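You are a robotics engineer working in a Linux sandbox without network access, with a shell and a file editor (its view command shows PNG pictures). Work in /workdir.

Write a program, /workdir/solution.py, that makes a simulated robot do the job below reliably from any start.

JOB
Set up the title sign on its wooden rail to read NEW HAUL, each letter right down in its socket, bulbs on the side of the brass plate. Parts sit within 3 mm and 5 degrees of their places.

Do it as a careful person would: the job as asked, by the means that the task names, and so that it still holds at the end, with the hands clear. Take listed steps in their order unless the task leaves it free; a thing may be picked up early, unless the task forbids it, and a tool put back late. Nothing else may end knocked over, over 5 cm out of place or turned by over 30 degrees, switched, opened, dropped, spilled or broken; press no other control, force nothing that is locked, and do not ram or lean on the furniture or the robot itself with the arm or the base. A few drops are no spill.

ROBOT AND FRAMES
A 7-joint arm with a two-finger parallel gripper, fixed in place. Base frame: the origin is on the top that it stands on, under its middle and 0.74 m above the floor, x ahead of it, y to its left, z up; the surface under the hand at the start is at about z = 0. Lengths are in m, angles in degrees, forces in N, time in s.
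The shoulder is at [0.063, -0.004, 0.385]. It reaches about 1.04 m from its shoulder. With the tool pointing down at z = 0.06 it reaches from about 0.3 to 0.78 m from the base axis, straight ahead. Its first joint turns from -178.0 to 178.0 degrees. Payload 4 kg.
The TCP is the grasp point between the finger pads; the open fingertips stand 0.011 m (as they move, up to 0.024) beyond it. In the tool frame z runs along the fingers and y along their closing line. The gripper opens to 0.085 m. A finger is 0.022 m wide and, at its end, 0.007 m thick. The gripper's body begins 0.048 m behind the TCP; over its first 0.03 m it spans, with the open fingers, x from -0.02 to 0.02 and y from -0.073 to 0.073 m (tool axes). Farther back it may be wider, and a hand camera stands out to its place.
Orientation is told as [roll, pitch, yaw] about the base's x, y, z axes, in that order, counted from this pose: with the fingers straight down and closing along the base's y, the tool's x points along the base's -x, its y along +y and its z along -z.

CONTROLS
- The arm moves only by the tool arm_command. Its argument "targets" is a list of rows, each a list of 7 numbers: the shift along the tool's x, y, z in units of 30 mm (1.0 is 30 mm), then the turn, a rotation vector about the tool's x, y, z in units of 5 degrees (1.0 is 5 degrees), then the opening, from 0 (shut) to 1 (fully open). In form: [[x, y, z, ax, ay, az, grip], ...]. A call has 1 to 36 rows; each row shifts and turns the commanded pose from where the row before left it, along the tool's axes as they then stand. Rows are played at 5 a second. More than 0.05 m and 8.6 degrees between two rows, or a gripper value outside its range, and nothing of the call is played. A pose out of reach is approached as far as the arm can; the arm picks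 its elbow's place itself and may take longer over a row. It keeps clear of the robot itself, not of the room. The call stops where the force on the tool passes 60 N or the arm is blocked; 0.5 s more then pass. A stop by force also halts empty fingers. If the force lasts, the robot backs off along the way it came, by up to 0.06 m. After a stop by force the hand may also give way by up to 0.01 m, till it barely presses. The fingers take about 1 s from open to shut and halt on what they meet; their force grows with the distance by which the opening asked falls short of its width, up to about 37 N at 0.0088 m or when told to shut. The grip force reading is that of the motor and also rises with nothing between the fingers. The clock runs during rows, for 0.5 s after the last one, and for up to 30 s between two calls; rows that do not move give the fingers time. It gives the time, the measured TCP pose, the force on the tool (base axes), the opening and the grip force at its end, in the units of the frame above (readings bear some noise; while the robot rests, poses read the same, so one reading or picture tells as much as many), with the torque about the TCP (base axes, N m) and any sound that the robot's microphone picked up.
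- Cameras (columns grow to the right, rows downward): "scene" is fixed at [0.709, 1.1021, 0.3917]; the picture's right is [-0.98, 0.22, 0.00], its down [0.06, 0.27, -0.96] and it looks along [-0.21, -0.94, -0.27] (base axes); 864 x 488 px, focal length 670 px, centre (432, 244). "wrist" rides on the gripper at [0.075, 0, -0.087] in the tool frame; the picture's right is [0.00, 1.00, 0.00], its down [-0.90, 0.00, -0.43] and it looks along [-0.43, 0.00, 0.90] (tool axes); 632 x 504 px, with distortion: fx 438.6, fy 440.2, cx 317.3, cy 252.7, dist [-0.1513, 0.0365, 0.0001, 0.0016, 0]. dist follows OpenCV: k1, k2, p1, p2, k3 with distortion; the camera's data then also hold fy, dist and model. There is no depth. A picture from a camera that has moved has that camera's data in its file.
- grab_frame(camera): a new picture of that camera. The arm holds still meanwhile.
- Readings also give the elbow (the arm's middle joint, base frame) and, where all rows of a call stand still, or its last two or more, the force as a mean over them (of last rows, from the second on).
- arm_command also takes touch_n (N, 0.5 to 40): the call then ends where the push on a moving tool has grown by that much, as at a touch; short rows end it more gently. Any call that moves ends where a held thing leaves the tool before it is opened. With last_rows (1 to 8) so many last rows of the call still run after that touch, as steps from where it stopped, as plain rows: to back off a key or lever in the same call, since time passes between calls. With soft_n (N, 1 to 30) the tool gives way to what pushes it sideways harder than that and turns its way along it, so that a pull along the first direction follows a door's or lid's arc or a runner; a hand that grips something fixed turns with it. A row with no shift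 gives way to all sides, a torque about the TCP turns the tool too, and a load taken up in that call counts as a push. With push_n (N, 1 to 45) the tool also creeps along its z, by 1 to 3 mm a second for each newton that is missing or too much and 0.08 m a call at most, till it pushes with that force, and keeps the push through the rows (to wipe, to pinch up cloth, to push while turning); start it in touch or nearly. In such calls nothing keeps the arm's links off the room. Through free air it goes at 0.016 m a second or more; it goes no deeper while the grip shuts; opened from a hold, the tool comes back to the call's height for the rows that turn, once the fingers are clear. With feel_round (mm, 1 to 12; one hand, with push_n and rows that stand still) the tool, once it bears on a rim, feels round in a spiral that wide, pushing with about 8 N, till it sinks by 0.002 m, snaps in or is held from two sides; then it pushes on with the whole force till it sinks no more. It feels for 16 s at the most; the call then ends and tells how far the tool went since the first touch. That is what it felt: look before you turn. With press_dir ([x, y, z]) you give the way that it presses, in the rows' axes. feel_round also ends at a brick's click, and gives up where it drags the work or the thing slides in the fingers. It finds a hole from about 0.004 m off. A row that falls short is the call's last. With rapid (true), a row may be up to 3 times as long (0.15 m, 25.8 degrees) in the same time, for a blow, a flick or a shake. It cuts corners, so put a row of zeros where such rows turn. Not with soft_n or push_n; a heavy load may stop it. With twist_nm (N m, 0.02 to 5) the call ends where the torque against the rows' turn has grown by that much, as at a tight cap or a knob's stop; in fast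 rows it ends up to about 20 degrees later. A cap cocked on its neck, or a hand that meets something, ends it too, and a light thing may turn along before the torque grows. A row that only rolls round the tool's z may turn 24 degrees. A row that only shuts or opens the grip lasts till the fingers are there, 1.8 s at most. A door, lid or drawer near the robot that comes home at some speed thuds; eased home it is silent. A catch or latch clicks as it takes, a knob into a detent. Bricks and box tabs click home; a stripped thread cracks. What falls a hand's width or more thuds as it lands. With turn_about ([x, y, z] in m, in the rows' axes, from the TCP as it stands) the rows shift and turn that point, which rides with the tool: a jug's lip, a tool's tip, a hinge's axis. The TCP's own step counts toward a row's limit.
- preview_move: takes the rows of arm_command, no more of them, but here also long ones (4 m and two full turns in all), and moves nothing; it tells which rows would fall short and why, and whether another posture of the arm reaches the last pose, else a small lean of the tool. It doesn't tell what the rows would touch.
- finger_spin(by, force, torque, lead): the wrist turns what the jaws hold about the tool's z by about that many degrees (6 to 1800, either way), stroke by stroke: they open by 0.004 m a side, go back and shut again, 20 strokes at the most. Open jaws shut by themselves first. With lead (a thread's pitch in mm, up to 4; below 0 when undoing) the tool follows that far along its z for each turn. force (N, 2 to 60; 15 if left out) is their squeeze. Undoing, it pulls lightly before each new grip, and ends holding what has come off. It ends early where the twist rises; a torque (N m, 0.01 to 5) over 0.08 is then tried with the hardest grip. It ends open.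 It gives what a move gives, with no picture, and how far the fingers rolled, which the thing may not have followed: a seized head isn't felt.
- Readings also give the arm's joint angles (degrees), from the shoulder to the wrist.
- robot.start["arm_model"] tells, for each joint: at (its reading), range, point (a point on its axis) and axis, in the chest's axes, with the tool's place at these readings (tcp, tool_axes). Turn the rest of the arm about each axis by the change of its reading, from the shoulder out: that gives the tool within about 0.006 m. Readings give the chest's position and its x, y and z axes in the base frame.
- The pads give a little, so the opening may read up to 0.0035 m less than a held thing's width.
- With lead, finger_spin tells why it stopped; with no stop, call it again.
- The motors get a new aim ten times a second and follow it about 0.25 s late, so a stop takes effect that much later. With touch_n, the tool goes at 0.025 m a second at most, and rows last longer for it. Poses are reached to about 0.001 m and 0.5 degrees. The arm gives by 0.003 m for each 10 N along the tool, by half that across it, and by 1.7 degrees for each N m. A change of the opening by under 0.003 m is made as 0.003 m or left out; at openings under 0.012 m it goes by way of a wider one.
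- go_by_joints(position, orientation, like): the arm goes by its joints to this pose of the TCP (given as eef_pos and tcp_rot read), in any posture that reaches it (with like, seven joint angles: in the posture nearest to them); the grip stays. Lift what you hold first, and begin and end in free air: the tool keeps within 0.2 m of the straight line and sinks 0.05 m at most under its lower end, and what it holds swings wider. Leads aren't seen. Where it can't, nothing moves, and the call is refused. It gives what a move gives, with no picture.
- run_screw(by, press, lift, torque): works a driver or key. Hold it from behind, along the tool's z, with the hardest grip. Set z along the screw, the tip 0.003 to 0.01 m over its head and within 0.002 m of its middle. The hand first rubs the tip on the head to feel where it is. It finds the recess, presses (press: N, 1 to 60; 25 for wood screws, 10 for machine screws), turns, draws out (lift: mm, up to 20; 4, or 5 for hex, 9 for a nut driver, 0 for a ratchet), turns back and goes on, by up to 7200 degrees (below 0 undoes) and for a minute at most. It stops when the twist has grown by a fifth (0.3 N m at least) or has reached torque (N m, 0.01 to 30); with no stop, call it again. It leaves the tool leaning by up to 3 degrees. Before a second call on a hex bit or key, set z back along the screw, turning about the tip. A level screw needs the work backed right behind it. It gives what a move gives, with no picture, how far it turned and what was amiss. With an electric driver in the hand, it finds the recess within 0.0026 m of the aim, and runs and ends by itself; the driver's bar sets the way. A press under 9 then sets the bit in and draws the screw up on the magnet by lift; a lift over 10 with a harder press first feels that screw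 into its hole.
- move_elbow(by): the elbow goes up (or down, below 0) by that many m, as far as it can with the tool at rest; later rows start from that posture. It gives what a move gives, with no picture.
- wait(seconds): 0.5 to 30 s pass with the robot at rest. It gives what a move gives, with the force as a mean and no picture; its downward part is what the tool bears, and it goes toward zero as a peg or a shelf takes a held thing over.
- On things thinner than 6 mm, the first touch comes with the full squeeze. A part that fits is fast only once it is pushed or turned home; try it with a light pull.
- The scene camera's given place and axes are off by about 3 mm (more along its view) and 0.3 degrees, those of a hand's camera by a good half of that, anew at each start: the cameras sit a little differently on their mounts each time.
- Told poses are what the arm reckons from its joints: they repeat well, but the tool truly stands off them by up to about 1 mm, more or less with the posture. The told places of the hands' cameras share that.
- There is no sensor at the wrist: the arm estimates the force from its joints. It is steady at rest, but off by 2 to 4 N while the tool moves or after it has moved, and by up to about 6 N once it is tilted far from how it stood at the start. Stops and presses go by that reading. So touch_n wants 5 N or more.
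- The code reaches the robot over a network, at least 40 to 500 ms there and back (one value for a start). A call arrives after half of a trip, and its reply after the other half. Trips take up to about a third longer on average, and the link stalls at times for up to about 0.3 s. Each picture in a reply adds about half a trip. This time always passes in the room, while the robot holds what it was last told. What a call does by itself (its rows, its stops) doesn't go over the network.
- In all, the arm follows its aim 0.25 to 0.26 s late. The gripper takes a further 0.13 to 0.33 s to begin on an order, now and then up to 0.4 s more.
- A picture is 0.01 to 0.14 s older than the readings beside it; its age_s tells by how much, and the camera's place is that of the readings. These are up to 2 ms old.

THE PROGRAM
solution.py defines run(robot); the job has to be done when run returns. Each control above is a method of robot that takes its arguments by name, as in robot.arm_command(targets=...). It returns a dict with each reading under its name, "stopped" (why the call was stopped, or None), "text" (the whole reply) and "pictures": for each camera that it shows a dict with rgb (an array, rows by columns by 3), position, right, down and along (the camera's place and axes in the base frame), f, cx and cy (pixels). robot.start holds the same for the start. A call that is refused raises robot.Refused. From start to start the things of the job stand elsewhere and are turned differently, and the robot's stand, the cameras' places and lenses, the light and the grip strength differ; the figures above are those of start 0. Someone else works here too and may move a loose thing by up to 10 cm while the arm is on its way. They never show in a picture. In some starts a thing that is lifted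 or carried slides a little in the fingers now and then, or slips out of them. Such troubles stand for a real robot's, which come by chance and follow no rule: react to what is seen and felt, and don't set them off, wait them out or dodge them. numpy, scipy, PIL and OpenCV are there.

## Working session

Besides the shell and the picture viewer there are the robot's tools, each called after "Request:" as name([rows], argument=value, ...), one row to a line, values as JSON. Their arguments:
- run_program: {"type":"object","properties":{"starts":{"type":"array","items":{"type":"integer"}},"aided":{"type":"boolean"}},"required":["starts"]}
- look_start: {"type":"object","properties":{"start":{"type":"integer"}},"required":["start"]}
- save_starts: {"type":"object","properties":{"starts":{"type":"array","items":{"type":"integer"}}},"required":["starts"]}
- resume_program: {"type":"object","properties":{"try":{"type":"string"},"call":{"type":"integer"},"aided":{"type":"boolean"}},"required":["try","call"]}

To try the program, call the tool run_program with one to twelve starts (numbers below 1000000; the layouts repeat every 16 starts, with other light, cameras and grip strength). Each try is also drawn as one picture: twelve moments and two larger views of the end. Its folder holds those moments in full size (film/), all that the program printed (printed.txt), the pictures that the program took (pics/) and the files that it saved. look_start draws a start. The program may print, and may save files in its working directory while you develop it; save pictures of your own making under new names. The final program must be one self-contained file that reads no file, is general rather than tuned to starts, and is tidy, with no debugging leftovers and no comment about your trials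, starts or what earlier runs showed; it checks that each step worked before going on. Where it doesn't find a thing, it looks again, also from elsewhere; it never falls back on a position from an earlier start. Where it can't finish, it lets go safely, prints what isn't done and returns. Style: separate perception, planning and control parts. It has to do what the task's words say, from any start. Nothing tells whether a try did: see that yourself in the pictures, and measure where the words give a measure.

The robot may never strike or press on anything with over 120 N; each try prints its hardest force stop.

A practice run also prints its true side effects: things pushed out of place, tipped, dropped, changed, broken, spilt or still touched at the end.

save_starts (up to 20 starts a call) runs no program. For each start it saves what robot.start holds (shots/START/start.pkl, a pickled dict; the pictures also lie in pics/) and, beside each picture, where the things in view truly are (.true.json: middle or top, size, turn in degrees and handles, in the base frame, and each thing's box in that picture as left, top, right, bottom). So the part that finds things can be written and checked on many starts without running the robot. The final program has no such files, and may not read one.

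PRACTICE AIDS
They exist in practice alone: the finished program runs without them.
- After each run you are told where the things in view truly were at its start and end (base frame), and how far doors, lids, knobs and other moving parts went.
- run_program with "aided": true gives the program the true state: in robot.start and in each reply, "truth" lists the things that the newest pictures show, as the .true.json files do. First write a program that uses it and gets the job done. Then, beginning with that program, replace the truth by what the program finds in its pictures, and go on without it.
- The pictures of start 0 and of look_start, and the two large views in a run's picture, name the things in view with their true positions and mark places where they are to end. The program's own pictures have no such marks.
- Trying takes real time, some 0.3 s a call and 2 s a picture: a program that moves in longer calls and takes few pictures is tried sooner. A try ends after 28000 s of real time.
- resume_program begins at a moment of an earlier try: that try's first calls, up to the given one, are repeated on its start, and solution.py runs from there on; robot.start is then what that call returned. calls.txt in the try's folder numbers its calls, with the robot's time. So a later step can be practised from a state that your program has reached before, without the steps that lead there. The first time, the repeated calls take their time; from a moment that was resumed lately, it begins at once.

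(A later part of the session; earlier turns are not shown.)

```bash
cd /workdir && cat src/c_perception.py
```

```text
# ======================================================================================
# Perception: pictures
# ======================================================================================

# Colours are told by their tint, log(red / green) and log(blue / green), counted from the table's.
TABLE_TINT = np.array([0.14, -0.28])
TINTS = {
    "wood": [(-0.06, 0.2), (0.14, 0.18), (0.35, 0), (0.6, -0.3), (0.3, -0.5), (0.13, -0.2), (0.04, 0)],
    "table": [(-0.1, 0.13), (-0.03, 0.13), (0.05, 0.02), (0.1, -0.08), (0.08, -0.17), (-0.02, -0.17)],
    "red": [(0.38, 0.05), (0.62, 0.14), (0.62, 0.28), (3, 0.3), (3, -0.8), (0.9, -0.35), (0.45, -0.08)],
    "orange": [(0.24, -0.03), (0.33, 0), (0.75, -0.5), (1.2, -3), (0.45, -3), (0.31, -0.5)],
    "yellow": [(-0.05, -0.4), (0.18, -0.4), (0.35, -3), (-0.1, -3)],
    "green": [(-0.28, 0), (-0.15, -0.15), (-1.5, -3), (-3, -1.1)],
    "teal": [(-0.35, 0.05), (-0.35, 0.27), (-3, 0.55), (-3, -0.45)],
    "blue": [(-0.1, 0.47), (-0.3, 0.37), (-3, 1.2), (-1.5, 2.5), (-0.15, 0.9)],
    "purple": [(-0.02, 0.45), (0.16, 0.3), (0.4, 0.58), (1.2, 1.6), (1.2, 3), (0.2, 1.6)],
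    "pink": [(0.2, 0.2), (0.38, 0.09), (0.6, 0.16), (0.6, 0.3), (0.9, 0.5), (0.8, 0.7), (0.25, 0.4)],
}
KINDS = ["hidden", "other", "dark"] + list(TINTS)
HIDDEN, OTHER, DARK, WOOD, TABLE = range(5)
TINT_CHART = np.full((601, 601), OTHER, np.uint8)
for kind, outline in TINTS.items():
    cv2.fillPoly(TINT_CHART, [np.int32(np.array(outline) * 100 + 300.5)], KINDS.index(kind))


class View:
    """A picture without distortion, with its camera's pose and the kind of thing at each pixel."""

    def __init__(self, picture, tool=None, opening=None):
        height, width = picture["rgb"].shape[:2]
        border = 40 if "dist" in picture else 0
        self.size = width + 2 * border, height + 2 * border
        self.focal, self.centre = picture["f"], np.array(self.size) / 2
        lens = np.array([[self.focal, 0, picture["cx"] - 0.5],
                         [0, picture.get("fy", self.focal), picture["cy"] - 0.5], [0, 0, 1]])
        self.pinhole = np.array([[self.focal, 0, self.centre[0]], [0, self.focal, self.centre[1]], [0, 0, 1]])
        u, v = cv2.initUndistortRectifyMap(lens, np.array(picture.get("dist", [0.0] * 5)), None, self.pinhole,
                                           self.size, cv2.CV_32FC1)
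        self.image = cv2.remap(picture["rgb"].astype(np.float32), u, v, cv2.INTER_CUBIC,
                               borderMode=cv2.BORDER_REPLICATE).clip(0, 255)
        self.pose = shift(*picture["position"])
        axes = np.array([picture["right"], picture["down"], picture["along"]]).T
        self.pose[:3, :3] = Rotation.from_matrix(axes).as_matrix()
        self.eye, self.tool = self.pose[:3, 3], tool
        self.outside = (u < 2) | (u > width - 3) | (v < 2) | (v > height - 3)
        self.hand = None if tool is None else Hand(opening)
        self.hidden = self.outside if tool is None else self.outside | self.cover(carry(tool, self.hand.pieces), 3)
        self.bare_kinds, self.level = self._classify()
        self.kinds = np.where(self.hidden, HIDDEN, self.bare_kinds).astype(np.uint8)

    def _classify(self):
        smooth = cv2.GaussianBlur(self.image, (0, 0), 0.9) + 3
        tint, value = np.log(smooth[..., [0, 2]] / smooth[..., [1]]), smooth.max(2)
        table_tint, level = TABLE_TINT, 140.0
        for reach in (0.14, 0.08):
            alike = (np.abs(tint - table_tint).max(2) < reach) & (value > 70) & ~self.hidden
            if alike.mean() > 0.05:
                table_tint, level = np.median(tint[alike], 0), np.median(value[alike])
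        tint, value = tint - table_tint, value / level
        cell = np.int32(tint.clip(-2.9, 2.9) * 100 + 300.5)
        kinds = TINT_CHART[cell[..., 1], cell[..., 0]]
        reddish = (kinds == KINDS.index("red")) | (kinds == KINDS.index("orange"))
        kinds[reddish & (value < 0.6) & (np.linalg.norm(tint, axis=2) < 0.7)] = WOOD
        kinds[(kinds == WOOD) & (value > 0.9)] = OTHER
        kinds[value < np.choose(kinds.clip(WOOD - 1, TABLE + 1) - WOOD + 1, (0.4, 0.18, 0.3, 0.13))] = DARK
        kinds[self.outside] = HIDDEN
        return kinds, level

    def texture(self):
        """The products xx, xy and yy of the picture's slopes, with the dark parts brought up."""
        smooth = cv2.GaussianBlur(np.sqrt(self.image * np.float32(self.level)), (0, 0), 1.5)
        y, x = np.gradient(smooth, axis=(0, 1))
        return np.dstack([(x * x).sum(2), (x * y).sum(2), (y * y).sum(2)])

    def project(self, points):
        local = carry(inverse(self.pose), points)
        return self.centre + self.focal * local[..., :2] / np.maximum(local[..., 2:], 5 * MM)

    def scale(self, point):
        """Pixels per m at a point."""
        return self.focal / max((point - self.eye) @ self.pose[:3, 2], 5 * MM)

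    def ground(self, pixel, z):
        """Where a pixel's sight line comes down to the height z."""
        ray = self.pose[:3, :3] @ np.r_[(pixel - self.centre) / self.focal, 1]
        return self.eye + ray * (z - self.eye[2]) / min(ray[2], -1e-3)

    def cover(self, pieces, grow=0):
        """The pixels that convex pieces, given by their corners, cover."""
        mask = paint(np.zeros(self.size[::-1], np.uint8), self.project(pieces))
        return cv2.dilate(mask, np.ones((2 * grow + 1, 2 * grow + 1), np.uint8)).astype(bool)

    def read(self, layer, pixels, beyond=0):
        """A layer's values at the given pixels."""
        column, row = np.moveaxis(np.rint(pixels).astype(int), -1, 0)
        inside = (column >= 0) & (column < self.size[0]) & (row >= 0) & (row < self.size[1])
        return np.where(inside, layer[row.clip(0, self.size[1] - 1), column.clip(0, self.size[0] - 1)], beyond)

    def hide(self, pieces):
        self.hidden = self.hidden | self.cover(pieces, 4)
        self.kinds[self.hidden] = HIDDEN

    def mapping(self, grid, z):
        """The homography from the cells of a grid at the height z to pixels."""
        plane = np.array([[grid.cell, 0, grid.corner[0]], [0, grid.cell, grid.corner[1]], [0, 0, z], [0, 0, 1]])
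        return self.pinhole @ (inverse(self.pose) @ plane)[:3]

    def from_above(self, layer, grid, z):
        """A layer as it lies on a grid at the height z."""
        mapping = self.mapping(grid, z)
        result = cv2.warpPerspective(layer, mapping, (grid.count, grid.count), flags=cv2.INTER_NEAREST | cv2.WARP_INVERSE_MAP)
        steps = np.arange(grid.count)
        return result * (mapping[2, 0] * steps + mapping[2, 1] * steps[:, None] + mapping[2, 2] > 0.02)


class Grid:
    """Square cells over the table; rows run along y and columns along x."""

    def __init__(self, centre, side, cell):
        self.cell, self.count = cell, int(side / cell)
        self.corner = np.asarray(centre[:2]) - side / 2

    def index(self, points):
        return (np.asarray(points)[..., :2] - self.corner) / self.cell

    def point(self, row, column):
        return self.corner + self.cell * np.stack([column, row], -1)


def paint(canvas, outlines, value=1):
    """Fills the convex hull of each set of pixels."""
    for outline in np.int32(np.clip(outlines, -9999, 9999) * 16):
        cv2.fillConvexPoly(canvas, cv2.convexHull(outline), value, cv2.LINE_8, 4)
    return canvas


# ======================================================================================
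# Perception: fitting a part's edges to pictures
# ======================================================================================

class Trace:
    """Points on the edges of a part that a view shows, and the picture's contrast across each."""
    STEP = 0.5

    def __init__(self, view, part, pose, reach, screens, held):
        ends = view.project(carry(pose, part.edges))
        lengths = np.linalg.norm(ends[:, 1] - ends[:, 0], axis=1)
        counts = np.where(lengths < 7, 0, ((lengths - 4) // 4).clip(1, 60)).astype(int)
        edge = np.repeat(np.arange(len(counts)), counts)
        place = (np.arange(len(edge)) - np.repeat(counts.cumsum() - counts, counts) + 0.5) / counts[edge]
        place = (3 + place * (lengths[edge] - 6)) / lengths[edge]
        points = part.edges[edge, 0] + (part.edges[edge, 1] - part.edges[edge, 0]) * place[:, None]
        along = unit(ends[:, 1] - ends[:, 0])[edge]
        across = np.c_[-along[:, 1], along[:, 0]]
        pixels = view.project(carry(pose, points))
        keep = in_sight(view, part, pose, points, [(view.hand, view.tool)] if held else screens)
        for side in (-3, 3):
            keep &= ~view.read(view.outside if held else view.hidden, pixels + side * across, True)
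        keep[keep] = self._alone(pixels[keep], along[keep], across[keep])
        self.view, self.reach = view, reach
        self.points, self.pixels, self.across = points[keep], pixels[keep], across[keep]
        self.offsets = np.arange(-reach - 2, reach + 2.01, self.STEP)
        self.contrast = self._profile(along[keep])

    @staticmethod
    def _alone(pixels, along, across):
        """Which points have no parallel edge so near that the two blur into one."""
        i, j = cKDTree(pixels).query_pairs(5, output_type="ndarray").T
        gap = np.abs(((pixels[i] - pixels[j]) * across[i]).sum(1))
        crowded = (gap > 0.05) & (gap < 3.5) & (np.abs((along[i] * along[j]).sum(1)) > 0.9)
        return ~np.isin(np.arange(len(pixels)), np.r_[i[crowded], j[crowded]])

    def _profile(self, along):
        if not len(along):
            return np.zeros((0, len(self.offsets)))
        spots = (self.pixels[:, None, None] + self.across[:, None, None] * self.offsets[:, None, None]
                 + along[:, None, None] * np.arange(-2, 3)[:, None]).astype(np.float32).reshape(len(along), -1, 2)
        values = cv2.remap(self.view.image, spots, None, cv2.INTER_LINEAR, borderMode=cv2.BORDER_REPLICATE)
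        values = values.reshape(len(along), -1, 5, 3).mean(2)
        return np.linalg.norm(ndimage.gaussian_filter1d(values, 1.4, axis=1, order=1), axis=2) / self.STEP

    def matches(self):
        """How far across each point the picture's edge lies, and how plain it is, from 0 to 1."""
        left, middle, right = self.contrast[:, :-2], self.contrast[:, 1:-1], self.contrast[:, 2:]
        offsets = self.offsets[1:-1]
        merit = middle * ((middle > left) & (middle >= right) & (middle > 2) & (np.abs(offsets) <= self.reach))
        best = np.arange(len(merit)), (merit * np.exp(-0.85 * (offsets / self.reach) ** 2)).argmax(1)
        bend = np.minimum(left[best] - 2 * middle[best] + right[best], -1e-6)
        fine = (0.5 * (left[best] - right[best]) / bend).clip(-1, 1)
        return offsets[best[1]] + self.STEP * fine, (merit[best] / 6).clip(0, 1)

    def rates(self, pivot, relative):
        """By how many pixels each point moves across for a unit of each kind of nudge of the pivot."""
        moved = [self.view.project(carry(nudge(pivot, step) @ relative, self.points)) for step in np.eye(6) * 1e-4]
        return ((np.array(moved) - self.pixels) * self.across).sum(2).T / 1e-4


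def in_sight(view, part, pose, points, screens=()):
    """Which points of a part neither it nor the screens, (part, pose) pairs, hide."""
    eye = carry(inverse(pose), view.eye)
    seen = sum(solid.crossed(eye, points) for solid in part.solids) < 0.2 * MM
    for screen, screen_pose in screens:
        into = inverse(screen_pose)
        for solid in screen.hull:
            seen &= solid.crossed(carry(into, view.eye), carry(into @ pose, points), 1.5 * MM) == 0
    return seen


def nudges(*ranges):
    """The poses of all nudges from six lists of values, in mm and degrees."""
    steps = np.stack(np.meshgrid(*ranges, indexing="ij"), -1)
    poses = np.zeros(steps.shape[:-1] + (4, 4))
    poses[..., :3, :3] = Rotation.from_rotvec(steps[..., 3:].reshape(-1, 3), degrees=True).as_matrix().reshape(poses.shape[:-2] + (3, 3))
    poses[..., :3, 3], poses[..., 3, 3] = steps[..., :3] * MM, 1
    return poses.squeeze()


def rank_by_edges(part, pose, views, trials, screens=(), held=False):
    """From a lattice of trial poses near a pose, those that lay the edges on the most contrast, the best first."""
    flat = trials.reshape(-1, 4, 4).astype(np.float32)
    merit = np.zeros(len(flat))
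    for view in views:
        trace = Trace(view, part, pose, 2, screens, held)
        if len(trace.points):
            points = np.float32(np.c_[trace.points, np.ones(len(trace.points))])
            spots = np.float32(view.pinhole @ inverse(view.pose)[:3]) @ flat @ points.T
            pixels = np.moveaxis(spots[:, :2] / np.maximum(spots[:, 2:], 5 * MM), 1, 2)
            xx, xy, yy = np.moveaxis(cv2.remap(view.texture(), pixels, None, cv2.INTER_LINEAR), 2, 0)
            x, y = np.float32(trace.across.T)
            merit += np.tanh(np.sqrt((xx * x * x + 2 * xy * x * y + yy * y * y).clip(0, None)) / 2.5).sum(1)
    merit = merit.reshape(trials.shape[:-2])
    peaks = merit == ndimage.maximum_filter(merit, 3)
    return trials[peaks][np.argsort(-merit[peaks])]


def fit_edges(part, pose, views, spread, screens=(), held=False, reaches=(5, 4, 3, 2, 2)):
    """Fits a pose to the pictures; spread tells how large each kind of nudge may be.

    The nudges are along the part's axes, or the tool's for a part that is held. Since the camera's
    told place is a little off, each of several views may also have the part a little aside.
    Gives the pose, the share of the edge points in sight that lie on a picture's edge,
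    and each view paired with the pose as it has it.
    """
    pivot = views[0].tool if held else pose
    first, relative, asides = pivot, inverse(pivot) @ pose, np.zeros((len(views), 2))
    stiffness = np.diag(1 / np.square(np.r_[spread, np.full(asides.size, 1.5 * MM if len(views) > 1 else 1e-6)]))
    support = 0.0
    for reach in reaches:
        matches, rates = [], []
        for number, view in enumerate(views):
            seen_at = shift(*view.pose[:3, :2] @ asides[number]) @ pivot
            trace = Trace(view, part, seen_at @ relative, reach, screens, held)
            if len(trace.points):
                sideways = np.kron(np.eye(len(views))[number], trace.across * view.scale(pose[:3, 3]))
                matches.append(trace.matches())
                rates.append(np.c_[trace.rates(seen_at, relative), sideways])
        if not matches:
            break
        (gaps, plain), rates = np.concatenate(matches, axis=1), np.concatenate(rates)
        step, back = np.zeros(len(stiffness)), np.r_[offset(pivot, first), -asides.ravel()]
        for width in (reach / 2, reach / 3, reach / 4):
            weights = plain / (1 + ((gaps - rates @ step) / width) ** 2) / width ** 2 / 4
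            step = np.linalg.solve(rates.T @ (rates * weights[:, None]) + stiffness,
                                   rates.T @ (weights * gaps) + stiffness @ back)
        pivot, asides = nudge(pivot, step[:6]), asides + step[6:].reshape(-1, 2)
        support = np.sum((np.abs(gaps - rates @ step) < 1) & (plain > 0)) / max(len(gaps), 30)
    pose = pivot @ relative
    return pose, support, [(view, shift(*view.pose[:3, :2] @ aside) @ pose) for view, aside in zip(views, asides)]


def spread_of(x, y, z, roll, pitch, yaw):
    return np.array([x * MM, y * MM, z * MM, roll, pitch, yaw])


STANDING = spread_of(10, 10, 1.5, 0.3, 0.3, 15)
ANYHOW = spread_of(8, 8, 8, 10, 10, 10)
HELD = spread_of(5, 2, 5, 0.6, 6, 0.6)
```

```bash
cd /workdir && cat src/d_parts.py
```

```text
# ======================================================================================
# Perception: letters
# ======================================================================================

UPRIGHT = [turn(z=yaw) for yaw in range(0, 360, 6)]
FACES_DOWN = [np.eye(4), turn(x=90), turn(x=-90), turn(y=90), turn(y=-90), turn(x=180)]
FALLEN = [turn(z=yaw) @ face for yaw in range(0, 360, 10) for face in FACES_DOWN]
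LEANING = [turn(z=yaw) @ lean @ face for yaw in range(0, 360, 15) for face in FACES_DOWN
           for lean in (turn(x=-28), turn(x=28), turn(y=-28), turn(y=28))]


def resting(letter, point, attitude, z=0.0):
    """The pose with this attitude, its middle over the point and its lowest corner at the height z."""
    pose = shift(*point[:2]) @ attitude @ shift(*-letter.MIDDLE)
    return shift(z=z - carry(pose, letter.hull[0].corners.tolist() + letter.corners.tolist())[:, 2].min()) @ pose


def is_upright(pose, within=6.0):
    return pose[2, 2] > np.cos(np.radians(within))


def grounded(pose):
    """A measured pose set level on the table, if the part stands there."""
    if is_upright(pose, 4) and abs(pose[2, 3]) < 7 * MM:
        return shift(*pose[:2, 3]) @ turn(z=heading(pose[:3, 0]))
    return pose


class Patch:
    """The part of a view round a point, scored for holding a letter's body or its foot."""
    DENSITY, RADIUS, SPAN = 0.7 / MM, 36, 24

    def __init__(self, view, letter, point, held=False):
        self.view, self.letter = view, letter
        self.zoom = self.DENSITY / view.scale(point)
        self.middle = view.project(point)
        self.half = self.RADIUS + self.SPAN
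        body, foot = np.zeros((2, len(KINDS)), np.float32)
        body[[OTHER, DARK, WOOD, TABLE]] = -0.3, -0.5, -0.7, -1.0
        foot[[OTHER, DARK, WOOD, TABLE]] = -0.1, 0.5, -0.1, -0.6
        body[TABLE + 1:], foot[KINDS.index(letter.colour)] = -0.15, -0.1
        body[KINDS.index(letter.colour)] = 1.0
        steps = (np.arange(4 * self.half + 2) - 2 * self.half - 0.5) / 2 / self.zoom
        kinds = view.read(view.bare_kinds if held else view.kinds, self.middle + np.stack(np.meshgrid(steps, steps), -1))
        side = 2 * self.half + 1
        self.scores = cv2.resize(np.dstack([body[kinds], foot[kinds]]), (side, side), interpolation=cv2.INTER_AREA)
        self.scores /= (self.DENSITY * 40 * MM) ** 2
        self.empty = not (kinds != HIDDEN).any()

    def drawing(self, pose, middle, radius):
        outlines = (self.view.project(carry(pose, self.letter.pieces)) - middle) * self.zoom + radius
        canvas = np.zeros((2 * radius + 1, 2 * radius + 1), np.uint8)
        layers = [(outlines[:1], 2), (outlines[1:], 1)]
        over_foot = carry(inverse(pose), self.view.eye)[2] > self.letter.FOOT_HEIGHT
        for shapes, value in layers if over_foot else layers[::-1]:
            paint(canvas, shapes, value)
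        return np.dstack([canvas == 1, canvas == 2]).astype(np.float32)

    def score(self, pose):
        return float((self.drawing(pose, self.middle, self.half) * self.scores).sum())

    def shifted_scores(self, pose, shifts):
        """The scores of a pose after each of many small shifts."""
        middle = carry(pose, self.letter.MIDDLE)
        table = cv2.matchTemplate(self.scores, self.drawing(pose, self.view.project(middle), self.RADIUS), cv2.TM_CCORR)
        cells = (self.view.project(middle + shifts) - self.middle) * self.zoom + self.SPAN
        return ndimage.map_coordinates(table, cells.T[::-1], order=1)


def colour_spots(letter, views, heights):
    """Points where the views show something of a letter's colour and size, the best agreed on first."""
    spots = []
    for number, view in enumerate(views):
        mask = ndimage.binary_opening(view.kinds == KINDS.index(letter.colour), np.ones((2, 2)))
        mask = cv2.morphologyEx(np.uint8(mask), cv2.MORPH_CLOSE, np.ones((5, 5), np.uint8))
        _, _, stats, centres = cv2.connectedComponentsWithStats(mask)
        for (area, pixel), z in itertools.product(zip(stats[1:, cv2.CC_STAT_AREA], centres[1:]), heights):
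            point = view.ground(pixel, z)
            size = area / (view.scale(point) * 40 * MM) ** 2
            if 0.15 < size < 3 and area > 40 and np.hypot(*point[:2]) < 1.1:
                spots.append((number, min(size, 0.8), point))

    def backing(point):
        return sum(max([size * np.exp(-(np.linalg.norm(point - other) / (25 * MM)) ** 2)
                        for source, size, other in spots if source == number], default=0) for number in range(len(views)))

    points = []
    for point in sorted((point for _, _, point in spots), key=backing, reverse=True):
        if all(np.linalg.norm((point - other)[:2]) > 35 * MM for other in points):
            points.append(point)
    return points


def match_outlines(letter, views, point, attitudes, heights):
    """Poses near a point that explain the views' colours, the best first."""
    patches = [patch for patch in (Patch(view, letter, point) for view in views) if not patch.empty]
    across = np.arange(-24, 25, 2) * MM
    shifts = np.array(list(itertools.product(across, across, heights)))
    ranking = []
    for attitude in attitudes:
        pose = resting(letter, point, attitude)
        scores = sum((patch.shifted_scores(pose, shifts) for patch in patches), np.zeros(len(shifts)))
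        ranking.append((scores.max(), shift(*shifts[scores.argmax()]) @ pose))
    return [pose for _, pose in sorted(ranking, key=lambda entry: -entry[0])]


def climb_outline(letter, pose, views, steps, held=False):
    """Nudges a pose about the letter's middle while that explains the views' colours better."""
    patches = [Patch(view, letter, carry(pose, letter.MIDDLE), held) for view in views]
    centre = shift(*letter.MIDDLE)
    best = sum(patch.score(pose) for patch in patches)
    for size in (2, 2, 2, 1, 1, 1, 0.5, 0.5):
        for step in np.diag(steps * size)[steps > 0]:
            for way in (1, -1):
                trial = nudge(pose @ centre, way * step) @ inverse(centre)
                score = sum(patch.score(trial) for patch in patches)
                if score > best:
                    best, pose = score, trial
    return pose


def agreement(letter, showings, screens, held):
    """How well outline and colour overlap in (view, pose) pairs, from 0 to 1, and how much of it they show."""
    common = either = shown = 0.0
    for view, pose in showings:
        kinds = view.bare_kinds if held else view.kinds
        pieces, middle = carry(pose, letter.pieces[1:]), carry(pose, letter.MIDDLE)
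        scale, coloured = view.scale(middle), kinds == KINDS.index(letter.colour)
        slack = max(1, round(scale * MM))
        body, wide = view.cover(pieces), view.cover(pieces, slack)
        core = cv2.erode(np.uint8(body), np.ones((2 * slack + 1,) * 2, np.uint8)).astype(bool) & (kinds != HIDDEN)
        nearer = [carry(other_pose, other.pieces) for other, other_pose in screens if other is not RAIL
                  and np.linalg.norm(carry(other_pose, other.MIDDLE) - view.eye) < np.linalg.norm(middle - view.eye)]
        if nearer:
            core &= ~view.cover(np.concatenate(nearer), slack)
        bulbs = view.project(carry(pose, letter.bulbs[in_sight(view, letter, pose, letter.bulbs)]))
        for bulb in bulbs:
            core = cv2.circle(np.uint8(core), np.int32(bulb + 0.5), round(scale * letter.BULB_RADIUS) + 1, 0, -1).astype(bool)
        blobs = cv2.connectedComponents(np.uint8(coloured))[1]
        spilt = np.isin(blobs, np.unique(blobs[core & coloured])) & ~wide
        unit_area = (scale * 40 * MM) ** 2
        common += np.sum(core & coloured) / unit_area
        against = np.select([coloured, kinds == TABLE, kinds == OTHER], [1.0, 1.0, 0.6], 0.3)
        either += (against[core].sum() + spilt.sum()) / unit_area
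        shown += core.sum() / unit_area
    return common / max(either, 1e-6), shown


def bulb_evidence(letter, showings, screens):
    """Above 0 where bulbs show as (view, pose) pairs have them, below 0 where they should and don't."""
    evidence = 0.0
    for view, pose in showings:
        facing = -unit(carry(inverse(pose), view.eye) - letter.MIDDLE)[1]
        if facing < 0.15:
            continue
        scale = view.scale(carry(pose, letter.MIDDLE))
        pale = cv2.GaussianBlur(view.image.min(2), (0, 0), max(0.6, 0.7 * scale * MM)) / view.level
        pixels = view.project(carry(pose, letter.bulbs))
        inner = cv2.erode(np.uint8(view.cover(carry(pose, letter.pieces))), np.ones((5, 5), np.uint8)).astype(bool)
        usable = in_sight(view, letter, pose, letter.bulbs, screens) & view.read(inner & ~view.hidden, pixels, False)
        angles = np.radians(range(0, 360, 45))
        round_about = view.read(pale, pixels[:, None] + np.c_[np.cos(angles), np.sin(angles)] * (scale * 3.6 * MM + 1))
        contrast = view.read(pale, pixels) - np.percentile(round_about, 40, axis=1)
        evidence += min(1.0, facing / 0.35) * ((contrast[usable] - 0.08) / 0.05).clip(-1, 1).sum()
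    return evidence


@dataclass
class Sighting:
    """A letter's pose and how well pictures bear it out; lead is that over the pose with front and back changed."""
    pose: np.ndarray
    overlap: float
    shown: float
    support: float
    bulbs: float
    lead: float = 0.0

    @property
    def merit(self):
        return self.overlap + 0.5 * self.support + 0.05 * np.tanh(self.bulbs / 6)

    @property
    def good(self):
        return self.overlap > 0.75 and self.support > 0.55 and self.shown > 0.25


def confirm_letter(letter, pose, views, spread, screens=(), held=False):
    """Fits a pose that is about right. Gives a sighting."""
    pose, support, showings = fit_edges(letter, pose, views, spread, screens, held)
    return Sighting(pose, *agreement(letter, showings, screens, held), support, bulb_evidence(letter, showings, screens))


def settle_front(letter, sighting, views, spread, screens):
    """Of a sighting and the same with front and back changed, the one that bulbs and outline favour."""
    other = confirm_letter(letter, sighting.pose @ turn(z=180), views, spread, screens)
    lead = sighting.bulbs - other.bulbs + 40 * (sighting.overlap - other.overlap)
    return replace(sighting if lead >= 0 else other, lead=abs(lead))


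def best_sighting(letter, trials, views, spread, screens):
    """The best sighting from trial poses, or None. Of nearly equal ones the earliest counts."""
    sightings = [confirm_letter(letter, pose, views, spread, screens) for pose in trials]
    if not sightings:
        return None
    merits = np.array([sighting.merit * min(1.0, sighting.shown / 0.4) for sighting in sightings])
    best = sightings[np.argmax(merits > merits.max() - 0.02)]
    best = settle_front(letter, best, views, spread, screens)
    return best if best.good and best.bulbs > -3 else None


def find_standing(letter, views, screens=()):
    """Searches the views for a letter that stands on the table. Gives a sighting, or None."""
    trials = [match_outlines(letter, views, point, UPRIGHT, [0.0])[0] for point in colour_spots(letter, views, [0.045])[:5]]
    return best_sighting(letter, trials, views, STANDING, screens)


def find_at_socket(letter, seat, views, screens):
    """Looks for a letter in its socket or caught on the rim. Gives a sighting, or None."""
    return best_sighting(letter, [seat @ shift(z=z * MM) for z in (0, 4, 8, 12)], views, ANYHOW * 0.4, screens)


def find_fallen(letter, views, screens=()):
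    """Searches the views for a letter that lies, leans or stands on something. Gives a sighting, or None."""
    trials = [climb_outline(letter, pose, views, spread_of(1.5, 1.5, 1.5, 4, 4, 4))
              for point in colour_spots(letter, views, [0.015, 0.03, 0.045, 0.06, 0.075])[:2] for attitudes in (FALLEN, LEANING)
              for pose in match_outlines(letter, views, point, attitudes, np.arange(0, 31, 6) * MM)[:4]]
    return best_sighting(letter, trials, views, ANYHOW, screens)


def find_anyhow(letter, seat, views, screens):
    """The best sighting of a letter in any position, or None. The plainer explanation wins a near tie."""
    sightings = (find_at_socket(letter, seat, views, screens), find_standing(letter, views, screens),
                 find_fallen(letter, views, screens))
    merits = [sighting.merit + bonus if sighting else 0 for sighting, bonus in zip(sightings, (0.04, 0.03, 0))]
    return sightings[np.argmax(merits)]


DRIFTS = nudges(np.linspace(-9, 9, 19), np.linspace(-9, 9, 19), 0, 0, 0, np.linspace(-9, 9, 7))
SLIDES = nudges(np.arange(-10, 10.1, 0.7), 0, np.arange(-8, 20.1, 1.5), 0, np.arange(-16, 16.1, 1.6), 0)


def track_letter(letter, pose, view, screens):
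    """Fits anew a letter that should be within some mm of a pose. Gives a sighting."""
    spread = STANDING if is_upright(pose, 3) else ANYHOW * 0.3
    spot = shift(*carry(pose, letter.MIDDLE))
    trials = rank_by_edges(letter, pose, [view], spot @ DRIFTS @ inverse(spot) @ pose, screens)
    return max((confirm_letter(letter, trial, [view], spread, screens) for trial in [pose, *trials[:3]]),
               key=lambda sighting: sighting.merit)


def match_swings(letter, view, in_hand):
    """Poses that explain a view's colours after a large slide or swing in the plane of the pads."""
    middle, axis = carry(in_hand, letter.MIDDLE), np.round(np.abs(in_hand[1, :3]))
    shifts = np.outer(np.arange(-30, 31, 2) * MM, view.tool[:3, 0])
    for depth in np.array([-12, 0, 12, 24, 36]) * MM:
        centre = view.tool @ shift(*middle + (0, 0, depth))
        patch = Patch(view, letter, centre[:3, 3], held=True)
        poses = [centre @ turn(y=swing) @ shift(*-middle) @ in_hand for swing in range(-90, 91, 9)]
        scores = np.array([patch.shifted_scores(pose, shifts) for pose in poses])
        for row in np.argsort(-scores.max(1))[:3]:
            pose = shift(*shifts[scores[row].argmax()]) @ poses[row]
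            yield climb_outline(letter, pose, [view], np.r_[(1 - axis) * MM, 2 * axis], held=True)


def find_held(letter, view, expected, firmly):
    """Finds the letter between the jaws, where it may have slid or swung. Gives a sighting.

    firmly says that the expected pose has been measured in the hand before.
    """
    def best_of(poses):
        return max((confirm_letter(letter, pose, [view], HELD, held=True) for pose in poses), key=lambda each: each.merit)

    in_hand = inverse(view.tool) @ expected
    unmoved = confirm_letter(letter, expected, [view], HELD * (0.06 if firmly else 0.3), held=True)
    centred = view.tool @ shift(y=(inverse(view.tool) @ unmoved.pose - in_hand)[1, 3])
    slid = best_of(rank_by_edges(letter, expected, [view], centred @ SLIDES @ in_hand, held=True)[:5])
    if max(slid.support, unmoved.support) < 0.7:
        slid = best_of([slid.pose, *match_swings(letter, view, in_hand)])
    return slid if slid.merit > unmoved.merit + 0.03 else unmoved


# ======================================================================================
# Perception: the rail and everything else on the table
# ======================================================================================

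def find_rail(views, near, screens=(), facing=None):
    """Searches for the rail round a point. Gives its pose, or None.

    Its front is told by the brass plate and the middle socket, or else kept as in the pose facing.
    """
    grid = Grid(near, 1.5, 5 * MM)
    inner, outer = np.zeros((2, len(KINDS)), np.float32)
    inner[[WOOD, OTHER, TABLE]], outer[[WOOD, DARK, TABLE]] = (1, -0.1, -1), (-0.8, -0.4, 0.3)
    seen = [view.from_above(view.kinds, grid, 22 * MM) for view in views]
    layers = sum(np.dstack([inner[kinds], outer[kinds]]) for kinds in seen)
    layers /= np.maximum(sum(kinds != HIDDEN for kinds in seen), 1)[..., None]
    half, best = 50, (-np.inf, None)
    cells = np.stack(np.meshgrid(*[np.arange(-half, half + 1) * grid.cell] * 2), -1)
    for yaw in range(0, 180, 2):
        beyond = (np.abs(cells @ turn(z=yaw)[:2, :2]) - (RAIL.LENGTH / 2, RAIL.WIDTH / 2)).max(2)
        shape = np.dstack([beyond < 0, (beyond > 6 * MM) & (beyond < 30 * MM)]).astype(np.float32)
        _, score, _, (column, row) = cv2.minMaxLoc(cv2.matchTemplate(layers.astype(np.float32), shape, cv2.TM_CCORR))
        best = max(best, (score, shift(*grid.point(row + half, column + half)) @ turn(z=yaw)), key=lambda entry: entry[0])
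    fits = [refit_rail(pose, views, screens, 14) for pose in (best[1], best[1] @ turn(z=180))]
    if facing is None:
        lead = np.subtract(*[brass_evidence(pose, views, screens) for pose, _ in fits])
    else:
        lead = best[1][:3, 0] @ facing[:3, 0]
    pose, support = fits[int(lead < 0)]
    return pose if support > 0.4 and abs(lead) > 0.1 else None


def refit_rail(pose, views, screens, span):
    """Fits the rail's pose where it is at most span mm off. Gives the pose and its support."""
    shifts = np.linspace(-span, span, 21)
    trials = rank_by_edges(RAIL, pose, views, pose @ nudges(shifts, shifts, 0, 0, 0, shifts[::4] / 8), screens)
    fits = [fit_edges(RAIL, trial, views, spread_of(5, 5, 1.5, 0.2, 0.15, 2), screens, reaches=(4, 3, 2, 2))[:2]
            for trial in (pose, *trials[:2])]
    return max(fits, key=lambda fit: fit[1] - 0.1 * apart(pose, fit[0])[0] / (span * MM))


def brass_evidence(pose, views, screens):
    """How much more golden than the wood the places of the plate and of the middle contact are."""
    plate = np.array([(x, -RAIL.WIDTH / 2, 16 * MM) for x in np.linspace(-35, 35, 9) * MM])
    contact = RAIL.contacts[3] + np.outer(np.linspace(-7, 7, 9) * MM, (1, 0, 0))
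    evidence = 0.0
    for view in views:
        gold = (view.image[..., 1] - view.image[..., 2]) / view.level
        for points in (plate, contact):
            pixels = view.project(carry(pose, points))
            usable = in_sight(view, RAIL, pose, points, screens) & ~view.read(view.hidden, pixels, True)
            evidence += (view.read(gold, pixels)[usable] - 0.05).sum() / len(points)
    return evidence


def large_patches(mask, area):
    _, patches, stats, _ = cv2.connectedComponentsWithStats(mask)
    return mask & (stats[patches, cv2.CC_STAT_AREA] > area)


class Clutter:
    """How high unknown things may stand: whatever no picture has shown bare table through."""
    LAYER, LAYERS, SLOPE, FAR = 10 * MM, 44, 2.0, 40 * MM

    def __init__(self, centre):
        self.grid = Grid(centre, 1.4, 5 * MM)
        self.levels = np.full((self.grid.count,) * 2, self.LAYERS, np.uint8)
        self.paper = np.zeros_like(self.levels)
        self._room = None

    def carve(self, view):
        light = np.log(cv2.GaussianBlur(view.image.sum(2), (0, 0), 1.2) + 30)
        table = np.uint8((view.kinds == TABLE) & (np.hypot(*np.gradient(light)) < 0.045))
        table = large_patches(cv2.erode(table, np.ones((3, 3), np.uint8)), 2500)
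        for level in range(self.LAYERS):
            bare = view.from_above(table, self.grid, level * self.LAYER) > 0
            self.levels[bare & (self.levels > level)] = level
        paper = np.uint8((view.kinds == OTHER) & (view.image.min(2) > 0.5 * view.level))
        self.paper |= view.from_above(large_patches(paper, 6000), self.grid, 0.0)
        self._room = None

    def footprint(self, part, pose, margin):
        corners = carry(pose, np.concatenate([solid.corners for solid in part.hull]))
        free = paint(np.ones_like(self.levels), [self.grid.index(corners)], 0)
        return cv2.distanceTransform(free, cv2.DIST_L2, 5) * self.grid.cell <= margin

    def explain(self, part, pose):
        """Takes a known part out of the clutter."""
        self.levels[self.footprint(part, pose, 11 * MM)] = 0
        self._room = None

    def heights(self):
        """Leaflets are taken to lean back from their foot, and other large things from a hand's height."""
        taken = np.uint8(ndimage.binary_opening(self.levels > 0, np.ones((2, 2))))
        large = cv2.morphologyEx(taken, cv2.MORPH_OPEN, cv2.getStructuringElement(cv2.MORPH_ELLIPSE, (15, 15)))
        depth = cv2.distanceTransform(taken, cv2.DIST_L2, 5) * self.grid.cell
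        upright = np.where(cv2.dilate(self.paper & large, np.ones((9, 9), np.uint8)), 0.0, 0.1)
        limit = np.where(cv2.dilate(large, np.ones((7, 7), np.uint8)), upright + self.SLOPE * depth, 0.16)
        return np.minimum(self.levels * self.LAYER, limit) * taken

    def room(self, points):
        """Each point's distance from the clutter, up to FAR; below 0 inside it."""
        if self._room is None:
            heights, layers = self.heights(), []
            for level in range(self.LAYERS):
                free = np.uint8(heights <= level * self.LAYER + MM)
                beside = cv2.distanceTransform(free, cv2.DIST_L2, 5) - cv2.distanceTransform(1 - free, cv2.DIST_L2, 5)
                layers.append((beside * self.grid.cell).clip(-self.FAR, self.FAR))
            self._room = np.array(layers)
            for below in range(1, 5):
                over = np.hypot(np.array(layers[:-below]).clip(0, None), (below - 0.5) * self.LAYER)
                self._room[below:] = np.minimum(self._room[below:], over)
        column, row = np.moveaxis(self.grid.index(points), -1, 0)
        return ndimage.map_coordinates(self._room, [points[..., 2] / self.LAYER, row, column], order=1, mode="nearest")

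    def strangers(self, view, parts, point, radius=0.13):
        """Whether a view shows a thing near a point that neither the clutter nor the parts account for."""
        slack = round(4 * MM * view.scale(point))
        known = np.uint8(view.cover(np.array([carry(pose, solid.corners) for part, pose in parts for solid in part.hull])))
        for level in range(15):
            known |= cv2.warpPerspective(np.uint8(self.levels > level), view.mapping(self.grid, level * self.LAYER), view.size)
        known = cv2.dilate(known, np.ones((2 * slack + 1,) * 2, np.uint8))
        strange = np.uint8((view.kinds != TABLE) & (view.kinds != HIDDEN) & (known == 0))
        rows, columns = np.nonzero(ndimage.binary_opening(view.from_above(strange, self.grid, 0.03), np.ones((3, 3))))
        return np.sum(np.linalg.norm(self.grid.point(rows, columns) - point[:2], axis=1) < radius) > 12



@dataclass
class Bench:
    """What the pictures have told: the clutter, and the poses of the rail and the letters."""
    clutter: Clutter
    poses: dict = field(default_factory=dict)

    def parts(self, without=None):
        return [(part, pose) for part, pose in self.poses.items() if part is not without]

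    def note(self, part, pose):
        self.poses[part] = pose
        self.clutter.explain(part, pose)

    def note_rail(self, pose):
        """The letters that sit in the rail go with it."""
        riders = [letter for letter in WORD if self.is_seated(letter)]
        self.note(RAIL, grounded(pose))
        for letter in riders:
            self.note(letter, self.seat(letter))

    def seat(self, letter):
        return self.poses[RAIL] @ letter.seat

    def is_seated(self, letter):
        return RAIL in self.poses and letter in self.poses and np.allclose(self.poses[letter], self.seat(letter))

    def gaps(self, points, without=None):
        """The least distance of the points from each part."""
        return np.array([min(solid.distance(carry(inverse(pose), points)).min() for solid in part.hull)
                         for part, pose in self.parts(without)])
```

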